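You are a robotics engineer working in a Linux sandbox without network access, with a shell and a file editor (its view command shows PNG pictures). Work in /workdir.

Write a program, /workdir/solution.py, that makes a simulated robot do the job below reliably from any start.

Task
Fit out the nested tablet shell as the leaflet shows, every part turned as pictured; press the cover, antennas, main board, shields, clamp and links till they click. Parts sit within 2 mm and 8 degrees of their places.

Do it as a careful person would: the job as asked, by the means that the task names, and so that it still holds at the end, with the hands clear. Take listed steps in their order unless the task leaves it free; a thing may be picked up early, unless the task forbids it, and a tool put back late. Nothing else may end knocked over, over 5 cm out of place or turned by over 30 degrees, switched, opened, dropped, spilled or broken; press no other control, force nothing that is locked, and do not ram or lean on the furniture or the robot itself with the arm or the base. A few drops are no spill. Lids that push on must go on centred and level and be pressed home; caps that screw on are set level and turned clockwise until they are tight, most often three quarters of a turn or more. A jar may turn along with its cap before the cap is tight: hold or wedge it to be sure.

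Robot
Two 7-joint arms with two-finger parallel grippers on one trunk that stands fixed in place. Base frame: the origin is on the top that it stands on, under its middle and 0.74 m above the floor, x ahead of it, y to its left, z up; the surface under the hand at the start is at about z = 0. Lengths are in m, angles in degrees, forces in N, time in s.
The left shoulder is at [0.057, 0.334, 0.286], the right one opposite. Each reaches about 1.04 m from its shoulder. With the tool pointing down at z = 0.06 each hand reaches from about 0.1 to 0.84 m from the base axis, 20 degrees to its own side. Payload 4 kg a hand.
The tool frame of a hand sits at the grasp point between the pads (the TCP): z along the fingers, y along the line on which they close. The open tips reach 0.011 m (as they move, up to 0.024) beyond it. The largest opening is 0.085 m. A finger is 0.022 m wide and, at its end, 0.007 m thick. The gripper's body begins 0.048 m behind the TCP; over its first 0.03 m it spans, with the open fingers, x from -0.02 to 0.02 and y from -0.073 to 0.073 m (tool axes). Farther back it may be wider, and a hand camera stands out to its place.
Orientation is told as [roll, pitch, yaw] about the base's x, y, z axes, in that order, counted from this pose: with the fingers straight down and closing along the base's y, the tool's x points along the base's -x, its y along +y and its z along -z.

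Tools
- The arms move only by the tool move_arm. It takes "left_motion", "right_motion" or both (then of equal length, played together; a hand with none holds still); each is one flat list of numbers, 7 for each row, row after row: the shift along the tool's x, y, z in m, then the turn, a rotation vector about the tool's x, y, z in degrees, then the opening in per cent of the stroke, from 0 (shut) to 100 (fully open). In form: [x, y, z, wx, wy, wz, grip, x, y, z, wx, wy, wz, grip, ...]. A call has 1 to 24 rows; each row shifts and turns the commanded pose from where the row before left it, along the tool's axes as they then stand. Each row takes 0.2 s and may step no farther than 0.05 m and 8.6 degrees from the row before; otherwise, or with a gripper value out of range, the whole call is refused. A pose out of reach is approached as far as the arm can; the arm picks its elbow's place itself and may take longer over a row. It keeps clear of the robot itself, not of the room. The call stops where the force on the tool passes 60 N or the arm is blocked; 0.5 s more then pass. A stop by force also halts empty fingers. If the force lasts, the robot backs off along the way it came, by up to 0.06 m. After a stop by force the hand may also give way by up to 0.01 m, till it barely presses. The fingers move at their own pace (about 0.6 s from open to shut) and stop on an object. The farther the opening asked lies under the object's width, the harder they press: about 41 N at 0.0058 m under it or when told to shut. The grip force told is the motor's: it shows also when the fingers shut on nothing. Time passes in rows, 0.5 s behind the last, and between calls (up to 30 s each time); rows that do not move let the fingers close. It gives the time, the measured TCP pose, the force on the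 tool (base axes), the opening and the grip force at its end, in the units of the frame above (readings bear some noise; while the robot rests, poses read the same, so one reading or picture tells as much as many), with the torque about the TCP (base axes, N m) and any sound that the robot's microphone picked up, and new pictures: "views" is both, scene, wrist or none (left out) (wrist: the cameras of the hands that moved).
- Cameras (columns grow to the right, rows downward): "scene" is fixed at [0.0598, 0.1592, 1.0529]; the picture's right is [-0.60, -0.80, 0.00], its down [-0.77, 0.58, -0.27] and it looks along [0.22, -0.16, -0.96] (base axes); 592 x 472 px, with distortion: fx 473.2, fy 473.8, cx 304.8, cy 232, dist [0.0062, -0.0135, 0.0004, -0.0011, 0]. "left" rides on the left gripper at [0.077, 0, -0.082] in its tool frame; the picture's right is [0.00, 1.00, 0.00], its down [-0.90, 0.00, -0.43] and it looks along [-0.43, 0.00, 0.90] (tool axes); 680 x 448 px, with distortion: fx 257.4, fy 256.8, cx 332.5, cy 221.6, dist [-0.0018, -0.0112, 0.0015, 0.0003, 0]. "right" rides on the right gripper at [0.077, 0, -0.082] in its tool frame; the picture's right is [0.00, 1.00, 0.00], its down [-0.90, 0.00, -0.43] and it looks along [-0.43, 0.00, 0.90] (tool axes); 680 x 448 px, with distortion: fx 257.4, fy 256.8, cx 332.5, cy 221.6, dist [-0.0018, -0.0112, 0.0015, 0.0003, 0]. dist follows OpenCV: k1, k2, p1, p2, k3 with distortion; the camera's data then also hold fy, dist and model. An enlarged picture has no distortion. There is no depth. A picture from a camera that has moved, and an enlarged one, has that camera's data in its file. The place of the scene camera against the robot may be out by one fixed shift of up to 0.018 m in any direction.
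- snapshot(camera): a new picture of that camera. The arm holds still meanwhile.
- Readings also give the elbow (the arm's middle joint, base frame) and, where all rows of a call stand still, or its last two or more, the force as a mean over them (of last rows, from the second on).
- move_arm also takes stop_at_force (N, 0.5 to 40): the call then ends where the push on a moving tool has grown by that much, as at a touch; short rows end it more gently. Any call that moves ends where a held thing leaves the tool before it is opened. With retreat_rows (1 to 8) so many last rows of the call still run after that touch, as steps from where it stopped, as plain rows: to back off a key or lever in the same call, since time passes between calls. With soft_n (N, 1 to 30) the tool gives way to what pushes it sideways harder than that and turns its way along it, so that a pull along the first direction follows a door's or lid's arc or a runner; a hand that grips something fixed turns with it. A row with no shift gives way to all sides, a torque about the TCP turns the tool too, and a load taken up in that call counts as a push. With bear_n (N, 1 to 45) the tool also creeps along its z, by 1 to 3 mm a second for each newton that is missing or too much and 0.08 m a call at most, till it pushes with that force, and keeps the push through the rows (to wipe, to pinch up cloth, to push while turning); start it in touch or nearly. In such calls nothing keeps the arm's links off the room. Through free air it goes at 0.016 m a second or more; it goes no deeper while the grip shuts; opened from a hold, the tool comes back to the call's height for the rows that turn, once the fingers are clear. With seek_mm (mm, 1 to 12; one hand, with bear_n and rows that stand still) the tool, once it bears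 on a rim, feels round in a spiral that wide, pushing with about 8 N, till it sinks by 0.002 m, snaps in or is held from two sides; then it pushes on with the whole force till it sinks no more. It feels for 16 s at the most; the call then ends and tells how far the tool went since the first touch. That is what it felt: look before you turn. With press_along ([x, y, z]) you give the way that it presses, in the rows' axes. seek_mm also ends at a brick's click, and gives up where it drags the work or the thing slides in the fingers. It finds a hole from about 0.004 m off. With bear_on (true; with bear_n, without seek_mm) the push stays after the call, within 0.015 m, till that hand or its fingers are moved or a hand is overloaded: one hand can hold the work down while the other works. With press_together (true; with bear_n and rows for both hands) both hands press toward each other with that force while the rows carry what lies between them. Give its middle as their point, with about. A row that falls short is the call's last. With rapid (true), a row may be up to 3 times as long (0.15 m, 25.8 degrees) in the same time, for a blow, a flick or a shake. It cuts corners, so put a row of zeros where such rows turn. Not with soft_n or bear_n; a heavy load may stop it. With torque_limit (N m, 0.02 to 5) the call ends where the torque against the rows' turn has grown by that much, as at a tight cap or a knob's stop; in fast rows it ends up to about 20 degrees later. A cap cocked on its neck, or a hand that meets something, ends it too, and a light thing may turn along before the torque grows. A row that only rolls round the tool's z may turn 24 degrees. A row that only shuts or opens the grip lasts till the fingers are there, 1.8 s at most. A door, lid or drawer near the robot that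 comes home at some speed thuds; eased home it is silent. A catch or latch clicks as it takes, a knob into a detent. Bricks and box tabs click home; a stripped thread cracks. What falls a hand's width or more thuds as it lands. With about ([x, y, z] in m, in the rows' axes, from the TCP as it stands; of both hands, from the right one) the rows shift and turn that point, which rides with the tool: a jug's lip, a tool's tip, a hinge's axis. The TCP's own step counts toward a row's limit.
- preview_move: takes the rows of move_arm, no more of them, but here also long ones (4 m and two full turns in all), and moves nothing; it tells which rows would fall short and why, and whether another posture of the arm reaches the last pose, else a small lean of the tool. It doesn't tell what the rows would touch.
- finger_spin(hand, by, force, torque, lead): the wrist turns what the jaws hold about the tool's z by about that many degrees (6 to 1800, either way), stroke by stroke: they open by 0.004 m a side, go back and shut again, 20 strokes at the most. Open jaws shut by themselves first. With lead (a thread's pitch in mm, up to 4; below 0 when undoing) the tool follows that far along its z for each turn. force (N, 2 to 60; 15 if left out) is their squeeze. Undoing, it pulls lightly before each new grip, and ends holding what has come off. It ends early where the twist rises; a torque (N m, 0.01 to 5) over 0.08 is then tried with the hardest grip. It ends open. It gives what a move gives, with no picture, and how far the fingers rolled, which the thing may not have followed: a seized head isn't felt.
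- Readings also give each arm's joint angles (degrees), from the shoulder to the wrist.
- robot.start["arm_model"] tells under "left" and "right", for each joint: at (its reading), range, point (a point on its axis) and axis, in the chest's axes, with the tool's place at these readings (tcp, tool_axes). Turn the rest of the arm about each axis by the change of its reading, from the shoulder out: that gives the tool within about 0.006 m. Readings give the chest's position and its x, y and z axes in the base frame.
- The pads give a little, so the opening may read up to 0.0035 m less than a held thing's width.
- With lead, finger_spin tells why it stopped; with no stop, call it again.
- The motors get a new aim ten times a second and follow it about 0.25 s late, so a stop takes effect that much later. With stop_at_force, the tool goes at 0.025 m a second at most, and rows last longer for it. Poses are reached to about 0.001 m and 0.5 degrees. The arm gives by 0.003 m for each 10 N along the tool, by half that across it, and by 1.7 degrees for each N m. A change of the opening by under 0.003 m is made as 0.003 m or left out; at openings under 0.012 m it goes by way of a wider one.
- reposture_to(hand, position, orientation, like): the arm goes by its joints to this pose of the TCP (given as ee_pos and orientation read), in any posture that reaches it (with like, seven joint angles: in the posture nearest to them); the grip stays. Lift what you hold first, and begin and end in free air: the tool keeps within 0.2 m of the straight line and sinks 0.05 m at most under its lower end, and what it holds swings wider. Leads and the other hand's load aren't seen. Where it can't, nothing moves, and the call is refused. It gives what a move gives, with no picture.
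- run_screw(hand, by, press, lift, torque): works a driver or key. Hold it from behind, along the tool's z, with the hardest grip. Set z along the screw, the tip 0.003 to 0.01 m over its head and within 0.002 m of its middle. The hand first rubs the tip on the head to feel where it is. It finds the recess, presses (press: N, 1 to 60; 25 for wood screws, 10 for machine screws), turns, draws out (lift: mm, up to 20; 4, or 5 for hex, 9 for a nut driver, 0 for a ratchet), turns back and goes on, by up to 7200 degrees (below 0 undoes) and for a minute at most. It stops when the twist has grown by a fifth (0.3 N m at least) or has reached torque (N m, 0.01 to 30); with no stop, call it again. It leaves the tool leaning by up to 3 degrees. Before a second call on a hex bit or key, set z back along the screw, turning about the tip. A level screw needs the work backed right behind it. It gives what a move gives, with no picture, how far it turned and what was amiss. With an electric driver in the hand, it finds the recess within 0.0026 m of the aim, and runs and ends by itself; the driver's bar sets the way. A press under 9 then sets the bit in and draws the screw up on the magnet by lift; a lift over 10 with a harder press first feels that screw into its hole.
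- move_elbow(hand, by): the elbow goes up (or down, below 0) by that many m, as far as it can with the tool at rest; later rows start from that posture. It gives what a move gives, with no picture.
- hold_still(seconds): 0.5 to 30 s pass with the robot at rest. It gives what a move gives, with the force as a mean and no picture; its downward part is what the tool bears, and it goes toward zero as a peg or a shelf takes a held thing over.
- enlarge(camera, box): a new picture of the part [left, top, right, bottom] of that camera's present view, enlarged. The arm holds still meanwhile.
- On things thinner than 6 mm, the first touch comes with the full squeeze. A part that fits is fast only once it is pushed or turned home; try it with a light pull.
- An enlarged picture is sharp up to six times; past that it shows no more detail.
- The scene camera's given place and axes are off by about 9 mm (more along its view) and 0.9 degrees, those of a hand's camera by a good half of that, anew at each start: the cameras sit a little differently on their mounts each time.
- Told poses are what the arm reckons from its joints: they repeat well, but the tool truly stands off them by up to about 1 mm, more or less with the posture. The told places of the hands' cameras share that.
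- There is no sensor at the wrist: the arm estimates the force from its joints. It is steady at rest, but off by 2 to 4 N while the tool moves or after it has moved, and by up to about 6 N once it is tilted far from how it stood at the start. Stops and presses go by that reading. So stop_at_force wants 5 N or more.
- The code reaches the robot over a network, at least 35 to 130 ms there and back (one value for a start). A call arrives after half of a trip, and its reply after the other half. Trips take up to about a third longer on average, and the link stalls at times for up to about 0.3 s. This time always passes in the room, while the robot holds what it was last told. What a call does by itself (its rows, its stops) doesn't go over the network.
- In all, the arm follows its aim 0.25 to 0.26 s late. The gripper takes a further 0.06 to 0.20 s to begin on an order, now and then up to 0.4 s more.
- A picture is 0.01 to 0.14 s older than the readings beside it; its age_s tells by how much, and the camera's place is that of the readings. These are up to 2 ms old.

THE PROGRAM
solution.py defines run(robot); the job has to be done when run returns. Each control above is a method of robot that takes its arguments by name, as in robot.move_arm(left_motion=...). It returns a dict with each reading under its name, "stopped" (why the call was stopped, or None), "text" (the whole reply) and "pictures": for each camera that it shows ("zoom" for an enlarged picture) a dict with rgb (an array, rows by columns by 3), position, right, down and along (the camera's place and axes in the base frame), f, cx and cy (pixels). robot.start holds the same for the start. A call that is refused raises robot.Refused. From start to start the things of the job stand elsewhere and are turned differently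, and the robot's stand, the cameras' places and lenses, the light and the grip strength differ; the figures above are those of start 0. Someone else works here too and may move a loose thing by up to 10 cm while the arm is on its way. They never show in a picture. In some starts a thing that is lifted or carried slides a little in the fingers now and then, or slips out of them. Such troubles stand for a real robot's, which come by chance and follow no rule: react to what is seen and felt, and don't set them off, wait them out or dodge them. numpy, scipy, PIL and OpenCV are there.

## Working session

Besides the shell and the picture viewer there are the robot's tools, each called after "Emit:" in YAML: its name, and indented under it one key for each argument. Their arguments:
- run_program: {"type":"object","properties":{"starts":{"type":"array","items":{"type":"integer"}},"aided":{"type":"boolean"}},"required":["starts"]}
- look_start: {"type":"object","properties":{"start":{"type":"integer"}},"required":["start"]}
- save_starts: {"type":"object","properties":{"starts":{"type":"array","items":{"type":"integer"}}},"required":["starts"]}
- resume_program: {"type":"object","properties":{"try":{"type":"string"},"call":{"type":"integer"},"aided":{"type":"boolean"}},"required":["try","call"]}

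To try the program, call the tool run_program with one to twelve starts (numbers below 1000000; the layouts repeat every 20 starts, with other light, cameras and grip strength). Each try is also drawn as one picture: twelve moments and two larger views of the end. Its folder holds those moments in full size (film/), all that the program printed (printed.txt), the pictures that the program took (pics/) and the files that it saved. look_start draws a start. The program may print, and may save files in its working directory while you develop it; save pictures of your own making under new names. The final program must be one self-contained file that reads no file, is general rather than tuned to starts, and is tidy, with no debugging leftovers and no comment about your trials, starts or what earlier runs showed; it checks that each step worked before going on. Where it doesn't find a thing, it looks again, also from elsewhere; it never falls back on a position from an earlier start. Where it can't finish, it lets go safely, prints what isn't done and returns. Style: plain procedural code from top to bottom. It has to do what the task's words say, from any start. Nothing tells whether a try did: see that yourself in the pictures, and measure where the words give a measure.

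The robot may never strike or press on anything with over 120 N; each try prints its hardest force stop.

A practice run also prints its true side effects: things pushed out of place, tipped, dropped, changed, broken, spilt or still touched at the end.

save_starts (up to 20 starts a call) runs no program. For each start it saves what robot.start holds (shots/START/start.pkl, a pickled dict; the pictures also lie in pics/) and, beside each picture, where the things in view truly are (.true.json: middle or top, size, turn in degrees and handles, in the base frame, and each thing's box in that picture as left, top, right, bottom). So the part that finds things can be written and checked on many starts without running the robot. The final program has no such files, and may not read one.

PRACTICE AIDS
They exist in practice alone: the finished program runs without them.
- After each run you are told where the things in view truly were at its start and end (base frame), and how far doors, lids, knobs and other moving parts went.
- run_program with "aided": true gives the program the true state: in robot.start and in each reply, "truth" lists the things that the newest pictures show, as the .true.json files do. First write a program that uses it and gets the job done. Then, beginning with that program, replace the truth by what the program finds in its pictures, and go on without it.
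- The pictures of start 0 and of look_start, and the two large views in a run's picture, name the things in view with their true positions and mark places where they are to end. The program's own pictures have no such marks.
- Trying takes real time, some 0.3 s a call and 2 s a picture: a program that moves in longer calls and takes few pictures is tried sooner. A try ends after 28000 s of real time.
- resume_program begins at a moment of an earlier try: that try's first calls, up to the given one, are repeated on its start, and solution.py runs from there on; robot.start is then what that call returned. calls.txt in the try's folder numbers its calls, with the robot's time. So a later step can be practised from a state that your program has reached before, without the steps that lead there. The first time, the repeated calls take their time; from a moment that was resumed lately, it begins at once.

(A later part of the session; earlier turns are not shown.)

```bash
cd /workdir; wc -l src/*.py; ls runs | tail -12
```

```text
  441 src/a_motion.py
  154 src/b_shell.py
  289 src/c_parts.py
  319 src/d_plan.py
  265 src/e_look.py
  179 src/f_handle.py
  192 src/g_run.py
 1839 total
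052_start184
052_start188
052_start190
052_start197
053_start200
053_start201
053_start202
053_start203
053_start205
053_start206
053_start208
053_start210
```

```bash
cd /workdir; cat src/a_motion.py src/b_shell.py
```

```text
from collections import Counter, namedtuple
from functools import lru_cache
from itertools import product
from types import SimpleNamespace

import cv2
import numpy as np
from scipy.ndimage import gaussian_filter1d, maximum_filter1d
from scipy.optimize import least_squares
from scipy.spatial.transform import Rotation

# A frame maps its own points to the base: origin + axes @ point.
Frame = namedtuple("Frame", "origin axes")
# A pose of a hand: its TCP, its turn about the vertical, its lean about the closing line and the slope of that line.
Pose = namedtuple("Pose", "position yaw lean roll", defaults=[0.0, 0.0])

UP = np.array([0.0, 0.0, 1.0])
ORIGIN = Frame(np.zeros(3), np.eye(3))
FINGERS_DOWN = np.diag([-1.0, 1.0, -1.0])
STROKE = 85.0
CLEAR_HEIGHT = 65.0
UPPER_ARM, FOREARM, WRIST_BEHIND = 420.8, 314.3, 309.5
WRIST_REACH = (252.0, 715.0)
LEAST_SHOULDER_BEND, LEAST_WRIST_BEND = np.radians([12, 5])
WRIST_DEAD_ZONE = 25.0
# How far the fingertips reach beyond the TCP at these openings.
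TIP_GAPS = [0.0, 12.0, 21.0, 30.0, 45.0, 50.5, 69.0, 85.0]
TIP_REACH = [23.9, 24.0, 23.8, 23.3, 21.6, 20.6, 16.3, 10.8]
# The outermost points of a hand in its tool frame: fingertips, knuckles, camera and wrist.
HAND_OUTLINE = np.array([(x, y * side, z) for side in (-1, 1) for x, y, z in (
    (11, 40, 20), (-11, 40, 20), (20, 73, -48), (-20, 73, -48), (98, 20, -68), (50, 50, -140), (-50, 50, -140))])
CAMERA_SEAT = np.array([77.0, 0.0, -82.0])
# Ways to look at a point: so many degrees further ahead, so many aside, and with the hand leaning so.
OTHER_SIGHTS = [(0, 0, 0), (-12, 0, 0), (13, 0, 0), (26, 0, 0), (0, 12, 0), (0, -12, 0), (0, 24, 0), (0, -24, 0),
                (16, 0, -15), (26, 0, -25), (18, 24, -15), (18, -24, -15), (36, 0, -35), (30, 24, -30), (30, -24, -30)]


class Trouble(Exception):
    """A step did not work out."""


class Missing(Trouble):
    """A part is not where it was thought to be."""


class OutOfSight(Missing):
    """A hand cannot bring its camera over a place."""


# ---------------------------------------------------------------- geometry

def turn(axis, degrees):
    return Rotation.from_euler(axis, degrees, degrees=True).as_matrix()


def small_turn(vector):
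    return Rotation.from_rotvec(vector, degrees=True).as_matrix()


def wrap(degrees, period=360.0):
    return (degrees + period / 2) % period - period / 2


def leg(hypotenuse, other_leg):
    return np.sqrt(max(hypotenuse ** 2 - other_leg ** 2, 0))


def level_frame(x, y, z, yaw):
    return Frame(np.array([x, y, z], float), turn("z", yaw))


def yaw_of(frame):
    return np.degrees(np.arctan2(frame.axes[1, 0], frame.axes[0, 0]))


def tilt_of(frame):
    return np.degrees(np.arccos(np.clip(frame.axes[2, 2], -1, 1)))


def outward(frame, points):
    return frame.origin + np.asarray(points, float) @ frame.axes.T


def inward(frame, points):
    return (np.asarray(points, float) - frame.origin) @ frame.axes


def compose(outer, inner):
    return Frame(outward(outer, inner.origin), outer.axes @ inner.axes)


def relative(outer, frame):
    return Frame(inward(outer, frame.origin), outer.axes.T @ frame.axes)


def at_level(frame, level):
    return frame._replace(origin=np.array([*frame.origin[:2], level]))


def levelled(frame):
    return level_frame(*frame.origin, yaw_of(frame))


def nudged(frame, change):
    return compose(frame, Frame(np.asarray(change[:3], float), small_turn(change[3:])))


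def corners(half_x, half_y, z=0.0):
    return np.array([[-half_x, -half_y, z], [half_x, -half_y, z], [half_x, half_y, z], [-half_x, half_y, z]])


def lowest_level(frame, size):
    return outward(frame, corners(size[0] / 2, size[1] / 2))[:, 2].min()


# ---------------------------------------------------------------- moving the hands

def tool_frame(pose):
    return Frame(np.asarray(pose.position, float), turn("ZYX", pose[1:]) @ FINGERS_DOWN)


def pose_of(tool):
    return Pose(tool.origin, *Rotation.from_matrix(tool.axes @ FINGERS_DOWN).as_euler("ZYX", degrees=True))


def raised(pose, by):
    return pose._replace(position=pose.position + UP * by)


def at_height(pose, z):
    return raised(pose, z - pose.position[2])


def make_hand(robot, name):
    """The record of one arm: its readings, its last aim and what is known of its camera."""
    start = robot.start
    shoulder = np.add(start["chest position"], start["arm_model"][name]["point"][1]) * 1000
    hand = SimpleNamespace(robot=robot, name=name, side=1 if name == "left" else -1, shoulder=shoulder,
                           opening=STROKE, tip_error=0.0, shell=None, parked=False, clicked=False)
    take_reading(hand, start)
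    hand.aim = hand.tool
    hand.lens = start["pictures"][name]
    hand.mount = relative(hand.tool, told_camera(hand.lens))
    hand.mount_error = ORIGIN
    pose = pose_of(hand.tool)
    winding = bearing(hand, pose) + 180 - hand.side * hand.joints[6]
    hand.pose = pose._replace(yaw=winding + wrap(pose.yaw - winding))
    return hand


def take_reading(hand, reply):
    axes = turn("xyz", reply[hand.name + "_orientation"]) @ FINGERS_DOWN
    hand.tool = Frame(np.array(reply[hand.name + "_ee_pos"]) * 1000, axes)
    hand.gap = reply[hand.name + "_finger_gap"] * 1000
    hand.squeeze = reply[hand.name + "_gripper_force"]
    hand.force = np.array(reply[hand.name + "_contact_force"])
    hand.joints = reply[hand.name + "_joint angles"]
    hand.clicked |= "snap" in reply["text"] or "click" in reply["text"]


def tip_reach(hand, gap):
    return np.interp(gap, TIP_GAPS, TIP_REACH) + hand.tip_error


def wrist_from_shoulder(hand, pose):
    return outward(tool_frame(pose), [0, 0, -WRIST_BEHIND]) - hand.shoulder


def bearing(hand, pose):
    x, y, _ = wrist_from_shoulder(hand, pose)
    return np.degrees(np.arctan2(y, x))


def unwound(hand, pose):
    """The same pose with its yaw counted so that the last joint stays inside its range on the way."""
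    base = bearing(hand, pose)
    return pose._replace(yaw=base + (pose.yaw - base) % 360)


def clear_of_room(hand, pose):
    """Whether the hand keeps off the leaflet that leans behind the shell, and off the ends of the bench."""
    if hand.shell is None:
        return True
    x, y, z = inward(hand.shell, outward(tool_frame(pose), HAND_OUTLINE)).T
    return bool(np.all((np.abs(x) < 640) & (y < np.where(np.abs(x) < 290, 135 + z / 2, 350))))


def clear_of_other_arm(hand, pose):
    """Whether the wrist keeps off the other arm, which leans forward when it is parked, and the hand off its foot."""
    tool, foot = tool_frame(pose), hand.shoulder[:2] * [1, -1]
    return (np.linalg.norm(outward(tool, [0, 0, -WRIST_BEHIND])[:2] - foot - [35, 0]) > 128
            and np.linalg.norm(outward(tool, HAND_OUTLINE)[:, :2] - foot, axis=1).min() > 80)


def out_of_range(hand, pose):
    """How far the wrist is too far out (above 0) or too far in (below 0).
    Too far in is also where the upper arm would stand upright, or the hand come in line with the forearm."""
    x, y, z = wrist_from_shoulder(hand, pose)
    radius = np.hypot(x, y)
    near, far = (leg(reach, z) for reach in WRIST_REACH)
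    upper, fore = LEAST_SHOULDER_BEND, LEAST_WRIST_BEND + np.arcsin(tool_frame(pose).axes[:2, 2] @ [x, y] / radius)
    near = max(near, UPPER_ARM * np.sin(upper) + leg(FOREARM, UPPER_ARM * np.cos(upper) - z),
               FOREARM * np.sin(fore) + leg(UPPER_ARM, FOREARM * np.cos(fore) + z))
    return radius - np.clip(radius, near, far)


def within_reach(hand, pose):
    return (out_of_range(hand, pose) == 0 and clear_of_room(hand, pose) and clear_of_other_arm(hand, pose)
            and abs(wrap(pose.yaw - bearing(hand, pose))) >= WRIST_DEAD_ZONE)


def path(hand, start, goal, step, angle):
    """Tool frames from start to goal: a straight line, bent where the wrist would come too near or too far."""
    at_ends = [0, out_of_range(hand, start), out_of_range(hand, goal)]
    line = np.linspace([*start.position, *start[1:]], [*goal.position, *goal[1:]], 40)
    for row in line[1:-1]:
        pose = Pose(row[:3], *row[3:])
        excess = out_of_range(hand, pose)
        row[:3] -= turn("z", bearing(hand, pose))[:, 0] * (excess - np.clip(excess, min(at_ends), max(at_ends)))
    steps = np.diff(line, axis=0)
    lengths = np.maximum(np.linalg.norm(steps[:, :3], axis=1) / step, np.linalg.norm(steps[:, 3:], axis=1) / angle)
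    gone = np.cumsum([0, *(lengths + 1e-9)])
    stops = np.linspace(0, gone[-1], int(np.ceil(gone[-1])) + 1)[1:]
    rows = np.column_stack([np.interp(stops, gone, column) for column in line.T])
    return [tool_frame(Pose(row[:3], *row[3:])) for row in rows]


def rows_along(start, frames, opening):
    rows = []
    for before, frame in zip([start] + frames, frames):
        step = relative(before, frame)
        spin = Rotation.from_matrix(step.axes).as_rotvec(degrees=True)
        rows += [*(step.origin / 1000), *spin, np.clip(100 * opening / STROKE, 0, 100)]
    return [float(value) for value in rows]


def send(hand, frames, **options):
    """Moves the tool through these frames; gives the reason if it stops short."""
    hand.parked = False
    for first in range(0, len(frames), 24):
        batch = frames[first:first + 24]
        motion = {hand.name + "_motion": rows_along(hand.aim, batch, hand.opening)}
        reply = hand.robot.move_arm(**motion, views="none", **options)
        take_reading(hand, reply)
        hand.aim = batch[-1]
        if reply["stopped"] or "out of reach" in reply["text"]:
            hand.aim, hand.pose = hand.tool, unwound(hand, pose_of(hand.tool))
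            return reply["stopped"] or "out of reach"
    return None


def trust_reading(hand, share):
    """In free air the measured pose tells where the robot's own aim lies."""
    error = relative(hand.aim, hand.tool)
    spin = Rotation.from_matrix(error.axes).as_rotvec(degrees=True)
    hand.aim = compose(hand.aim, Frame(error.origin * share, small_turn(spin * share)))


def move(hand, goal, step=35.0, **options):
    """One move to the goal, which may end in contact."""
    goal = unwound(hand, goal)
    frames = path(hand, hand.pose, goal, step, 7.5)
    hand.pose = goal
    return send(hand, frames, **options)


def go(hand, goal, step=35.0, across=5.0, upward=5.0):
    """Moves through free air and checks that the hand got there; it aims anew till it is within these bounds."""
    for _ in range(12):
        drift = 5 + 0.02 * np.linalg.norm(goal.position - hand.pose.position)
        stopped = move(hand, goal, step)
        miss = hand.tool.origin - goal.position
        if stopped or np.linalg.norm(miss) > drift or np.linalg.norm(hand.force) > 15:
            raise Trouble(f"the {hand.name} hand did not get through ({stopped or 'something holds it back'})")
        trust_reading(hand, 1 - 1.2 / max(np.linalg.norm(miss), 2))
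        if np.all(np.abs(miss) <= [across, across, upward]):
            break


def stages(hand, goal, height):
    """The poses on the way to a goal: up to a free height, across, and down."""
    height = max(height, min(goal.position[2], hand.pose.position[2]))
    return ([at_height(hand.pose, height)] * int(hand.pose.position[2] < height - 1)
            + [at_height(goal, height)] * int(goal.position[2] < height) + [goal])


def travel(hand, goal, height=CLEAR_HEIGHT):
    for pose in stages(hand, goal, height):
        go(hand, pose)


def set_opening(hand, opening):
    hand.opening = opening
    send(hand, [hand.aim])


def can_follow(hand, poses):
    """Whether the arm can travel to the first of these poses and go on through the others, clear of the rest of the robot."""
    def frames_through(poses, coarseness):
        poses = [unwound(hand, pose) for pose in poses]
        return [frame for start, goal in zip(poses, poses[1:])
                for frame in path(hand, start, goal, 35 * coarseness, 7.5 * coarseness)]

    if not (all(within_reach(hand, pose) for pose in poses)
            and all(clear_of_room(hand, pose_of(frame)) for frame in frames_through(poses, 4))):
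        return False
    for coarseness in (1, 2, 3, 5, 8):
        frames = frames_through([hand.pose, *stages(hand, poses[0], CLEAR_HEIGHT), *poses[1:]], coarseness)
        if len(frames) <= 24:
            break
    motion = {hand.name + "_motion": rows_along(hand.aim, frames[:24], hand.opening)}
    try:
        return "fall short" not in hand.robot.preview_move(**motion)["text"]
    except hand.robot.Refused:
        return False


def askew(hand, degrees):
    """Whether the elbow has wandered to one side by so much, or over the shoulder."""
    return abs(hand.joints[2]) > degrees or hand.joints[1] < 0


def park(hand):
    """Takes the hand high up in front of its shoulder, clear of the work and of the other arm, with the elbow upright."""
    if hand.parked:
        return
    poses = {angle: Pose(hand.shoulder + turn("z", hand.side * angle) @ [405, 0, 195], 180.0) for angle in (0, 10, 20)}
    angle = max(angle for angle, pose in poses.items() if angle == 0 or hand.shell and within_reach(hand, pose))
    move(hand, at_height(hand.pose, max(hand.pose.position[2], 110.0)))
    move(hand, poses[angle])
    if askew(hand, 25) or hand.pose.position[2] != poses[angle].position[2]:
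        try:
            take_reading(hand, hand.robot.reposture_to(hand=hand.name, position=list(poses[angle].position / 1000),
                                                       orientation=[0, 0, 180], like=[-angle, 15, 0, 58, 0, 107, angle]))
        except hand.robot.Refused:
            take_reading(hand, hand.robot.move_elbow(hand=hand.name, by=0.2))
        hand.aim, hand.pose = hand.tool, unwound(hand, pose_of(hand.tool))
    if np.linalg.norm(hand.tool.origin - poses[angle].position) > 20:
        raise Trouble(f"the {hand.name} hand does not get out of the way")
    hand.parked = True


def take_turn(hand, hands):
    """Gives the bench to one hand."""
    for each in sorted(hands, key=lambda each: each is hand):
        if each is not hand or askew(each, 55):
            park(each)


# ---------------------------------------------------------------- pictures

def told_camera(picture):
    left, _, right = np.linalg.svd(np.array([picture["right"], picture["down"], picture["along"]]).T)
    return Frame(np.array(picture["position"]) * 1000, left @ right)


def make_view(hand, picture):
    """A picture with its camera's frame; the camera's place is reckoned from the TCP, on which it rides."""
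    axes = told_camera(picture).axes
    told = Frame(hand.tool.origin + axes @ hand.mount.axes.T @ hand.mount.origin, axes)
    return SimpleNamespace(image=picture["rgb"], told=told, camera=compose(told, hand.mount_error), tool=hand.tool,
                           focal=np.array([picture["f"], picture.get("fy", picture["f"])]), dist=picture.get("dist"),
                           centre=np.array([picture["cx"], picture["cy"]]) - 0.5)


def project(view, points):
    seen = inward(view.camera, points)
    flat = seen[..., :2] / np.maximum(seen[..., 2:], 1.0)
    if view.dist is not None:
        k1, k2, p1, p2, k3 = view.dist
        x, y = flat[..., 0], flat[..., 1]
        r2 = np.minimum(x * x + y * y, 3.0)
        radial = 1 + r2 * (k1 + r2 * (k2 + r2 * k3))
        flat = np.stack([x * radial + 2 * p1 * x * y + p2 * (r2 + 2 * x * x),
                         y * radial + p1 * (r2 + 2 * y * y) + 2 * p2 * x * y], -1)
    return flat * view.focal + view.centre


def sample(view, points):
    """The colours at a grid of points, and which of them lie in the picture."""
    pixels = project(view, points).astype(np.float32)
    height, width = view.image.shape[:2]
    inside = np.all((pixels > 1) & (pixels < [width - 2, height - 2]), -1)
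    colours = cv2.remap(view.image.astype(np.float32), pixels[..., 0], pixels[..., 1], cv2.INTER_LINEAR)
    return colours, inside


def plan_grid(half_x, half_y, pitch):
    x = np.arange(-round(half_x / pitch), round(half_x / pitch) + 1) * pitch
    y = np.arange(-round(half_y / pitch), round(half_y / pitch) + 1) * pitch
    return np.stack(np.broadcast_arrays(x[None, :], y[:, None], 0.0), -1)


def wide_view(hand):
    return make_view(hand, hand.robot.snapshot(camera=hand.name)["pictures"][hand.name])


def close_view(hand, points):
    """An enlarged picture that takes in these points, as far as the camera sees them, once the arm is at rest."""
    take_reading(hand, hand.robot.hold_still(seconds=0.5))
    whole = make_view(hand, hand.lens)
    whole.camera = compose(compose(hand.tool, hand.mount), hand.mount_error)
    pixels = project(whole, points)
    size = np.array(whole.image.shape[1::-1])
    low, high = np.clip(pixels.min(0), 0, size), np.clip(pixels.max(0), 0, size)
    extent = np.maximum(high - low, size / 6)
    low = np.clip((low + high - extent) / 2, 0, size - extent)
    box = [int(value) for value in (*low, *(low + extent))]
    return make_view(hand, hand.robot.enlarge(camera=hand.name, box=box)["pictures"]["zoom"])


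def pose_to_see(point, yaw, lean, height, ahead, aside):
    """The pose at which the camera sees the point so many degrees ahead of straight down, and so many aside."""
    sight = turn("z", yaw) @ [np.tan(np.radians(ahead)), np.tan(np.radians(aside)), -1]
    camera = point - sight * (height - CAMERA_SEAT[2] - point[2])
    return Pose(camera - outward(tool_frame(Pose(ORIGIN.origin, yaw, lean)), CAMERA_SEAT), yaw, lean)


def across_body(hand, pose):
    """By how many degrees the arm reaches farther over to the other side than is easy."""
    return max(-hand.side * bearing(hand, pose) - 65, 0)


def viewpoints(hand, point, yaw, height, ahead=7, turns=(0, 45, -45, 90, -90, 135, -135, 180)):
    """The poses from which the camera sees a point, each with how far it is from the one asked for."""
    options = []
    for turned, higher, (further, aside, lean) in product(turns, (0, 40, 80, 120, 160), OTHER_SIGHTS):
        pose = pose_to_see(point, yaw + turned, lean, height + higher, ahead + further, aside)
        if within_reach(hand, pose):
            degrees = abs(aside) + abs(further) - lean / 2 + across_body(hand, pose)
            options.append((abs(turned) / 90 + higher / 40 + degrees / 11, pose))
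    return options


def go_to_look(hand, options):
    """Goes with open fingers to the cheapest of these poses that the arm can get to."""
    for _, pose in sorted(options, key=lambda option: option[0])[:12]:
        if can_follow(hand, [pose]):
            hand.opening = STROKE
            return travel(hand, pose)
    raise OutOfSight(f"the {hand.name} camera cannot get there")

# ---------------------------------------------------------------- the shell

FLOOR = 13.5
BOSSES = np.array([(-22, -67), (12, -67), (72, -66), (110, -64), (-111, -30), (-111, 30),
                   (20, 67), (72, 66), (110, 64)], float)
BOSSES = np.column_stack([BOSSES, np.full(len(BOSSES), 2.75)])


def spot_rectangle(grey, grid, half, bands, step):
    """Where a rectangle fits a plan picture best, and how well; 'bands' tells how bright it is up to how far out."""
    reach = np.hypot(*half) + max(bands)
    points = plan_grid(reach, reach, np.linalg.norm(grid[0, 1] - grid[0, 0]))
    best = (0.0, None)
    for yaw in np.arange(-180, 0, step):
        band = np.digitize((np.abs(points @ turn("z", yaw))[..., :2] - half).max(-1), list(bands))
        pattern = np.float32([*bands.values(), 0])[band]
        fit = cv2.matchTemplate(np.float32(grey), pattern, cv2.TM_CCOEFF_NORMED, mask=np.float32(band < len(bands)))
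        fit[~np.isfinite(fit) | (fit > 1)] = 0
        row, column = np.add(np.unravel_index(fit.argmax(), fit.shape), len(points) // 2)
        if fit.max() > best[0]:
            best = (fit.max(), level_frame(*grid[row, column], yaw))
    return best


def spot_nest(view):
    """The rough frame of the nest, a light rim round a dark shell, up to half a turn."""
    grid = plan_grid(350, 650, 2.0) + [*view.camera.origin[:2], FLOOR]
    colours, inside = sample(view, grid)
    grey = np.where(inside, colours.min(-1), np.median(colours[inside]))
    fit, nest = spot_rectangle(grey, grid, (118, 73), {0: 0.0, 14: 1.0, 24: 0.1}, 3.0)
    if fit < 0.5:
        raise Trouble("the nest does not show")
    return nest


def peak_offset(before, at, after):
    return 0.5 * (before - after) / np.minimum(before - 2 * at + after, -1e-9)


def find_bosses(view, shell, search):
    """The shell's brass inserts that show in the view: their numbers and the rays to them."""
    pitch, half = 0.15, 18
    radius = np.linalg.norm(plan_grid(half * pitch, half * pitch, pitch), axis=-1)
    ring = cv2.GaussianBlur(((radius > 0.7) & (radius < 1.65)).astype(np.float32), (0, 0), 1.5)
    numbers, rays = [], []
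    for number, boss in enumerate(BOSSES):
        grid = outward(shell, boss + plan_grid(search + half * pitch, search + half * pitch, pitch))
        colours, inside = sample(view, grid)
        brass = colours[..., 0] - colours[..., 2] + 0.3 * colours.mean(-1)
        fit = cv2.matchTemplate(brass, ring, cv2.TM_CCOEFF_NORMED)
        fit *= cv2.erode(inside.astype(np.uint8), np.ones(ring.shape, np.uint8))[half:-half, half:-half]
        row, column = np.unravel_index(fit.argmax(), fit.shape)
        if fit[row, column] > 0.78 and 0 < min(row, column) and max(row, column) < len(fit) - 1:
            fine = [peak_offset(*fit[row, column - 1:column + 2]), peak_offset(*fit[row - 1:row + 2, column]), 0]
            ray = inward(view.camera, grid[row + half, column + half] + shell.axes @ fine * pitch)
            numbers.append(number)
            rays.append(ray[:2] / ray[2])
    return np.array(numbers, int), np.reshape(rays, (-1, 2))


def boss_misses(camera, shell, numbers, rays):
    """How far, in mm across the line of sight, the inserts lie from the rays to them."""
    seen = inward(camera, outward(shell, BOSSES[numbers]))
    return seen[:, :2] - rays * seen[:, 2:]


def adjust_camera(hand, sightings):
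    """Fits the camera's true seat on the hand and the shell's frame to all sightings of the inserts."""
    def unpack(values):
        mount_error = Frame(values[:3], small_turn(values[3:6]))
        shell = level_frame(*(hand.shell.origin + [*values[6:8], 0]), yaw_of(hand.shell) + values[8])
        return mount_error, shell, values[9:].reshape(-1, 6)

    def misses(values):
        mount_error, shell, arm_errors = unpack(values)
        found = []
        for (told, numbers, rays), error in zip(sightings, arm_errors):
            camera = compose(told, mount_error)
            camera = Frame(camera.origin + error[:3], small_turn(error[3:]) @ camera.axes)
            found.append(boss_misses(camera, shell, numbers, rays).ravel() / 0.05)
        priors = [values[:3] / 6, values[3:6] / 0.6, (arm_errors / [0.3, 0.3, 0.2, 0.06, 0.06, 0.03]).ravel()]
        return np.concatenate(found + priors)

    solution = least_squares(misses, np.zeros(9 + 6 * len(sightings)), loss="soft_l1", f_scale=2.0)
    hand.mount_error, hand.shell, _ = unpack(solution.x)
    return 0.05 * np.median(np.abs(solution.fun[:sum(rays.size for _, _, rays in sightings)]))


def calibrate(hand, shell):
    """Looks at the shell from several sides, to learn where it and this hand's camera truly are."""
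    hand.shell, sightings = shell, []
    for angle, height in ((0, 170), (45, 220), (90, 210), (135, 220), (180, 170), (225, 220), (270, 210), (315, 220)):
        if len(sightings) == 5:
            break
        try:
            yaw = yaw_of(shell) % 180 - 90 + hand.side * angle
            go_to_look(hand, viewpoints(hand, hand.shell.origin, yaw, height, turns=[0]))
        except OutOfSight:
            continue
        view = close_view(hand, outward(hand.shell, corners(130, 85)))
        options = [hand.shell]
        if not sightings:
            options.append(compose(hand.shell, level_frame(0, 0, 0, 180)))
        results = [find_bosses(view, option, 13.0) for option in options]
        best = int(np.argmax([len(numbers) for numbers, _ in results]))
        if len(results[best][0]) >= (4 if sightings else 6):
            hand.shell = options[best]
            sightings.append((view.told, *results[best]))
            miss = adjust_camera(hand, sightings)
    if len(sightings) < 3 or miss > 0.15:
        raise Trouble(f"the {hand.name} camera does not see the shell well enough")


def feel_floor(hand):
    """Touches the shell's floor with the shut fingers, which tells their true height."""
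    for spot in ((19, 31, 0), (19, -31, 0), (-73, 0, 0)):
        for angle in (90, 180):
            above = Pose(outward(hand.shell, spot) + UP * (TIP_REACH[0] + 4), yaw_of(hand.shell) + angle * hand.side)
            if can_follow(hand, [above]):
                hand.opening = 0.0
                travel(hand, above, 90.0)
                move(hand, raised(above, -6.5), step=1.5)
                hand.tip_error = hand.tool.origin[2] + 0.1 - FLOOR - TIP_REACH[0]
                move(hand, raised(above, 30))
                if abs(hand.tip_error) > 1.8:
                    raise Trouble("the shell's floor is not where the camera sees it")
                return
    raise Trouble(f"the {hand.name} hand does not reach the shell")


def find_shell(hands):
    """Looks down from several places until the nest shows, and fits both arms to the shell in it."""
    for x, y in ((400, 100), (400, -100), (400, 300), (400, -300), (460, 150), (360, -100)):
        hand = hands[0] if y > 0 else hands[1]
        pose = Pose(np.array([x, y, 340.0]), 0.0, 15.0)
        pose = pose._replace(yaw=hand.side * max(0, hand.side * bearing(hand, pose) + 35))
        try:
            take_turn(hand, hands)
            if not can_follow(hand, [pose]):
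                continue
            travel(hand, pose, 250.0)
            shell = spot_nest(wide_view(hand))
            for each in sorted(hands, key=lambda each: each.parked):
                take_turn(each, hands)
                calibrate(each, shell)
                feel_floor(each)
                shell = each.shell
            return
        except Trouble as trouble:
            print(f"{trouble}; looking from elsewhere")
            for each in hands:
                each.shell = None
    raise Trouble("the shell is nowhere to be seen")
```

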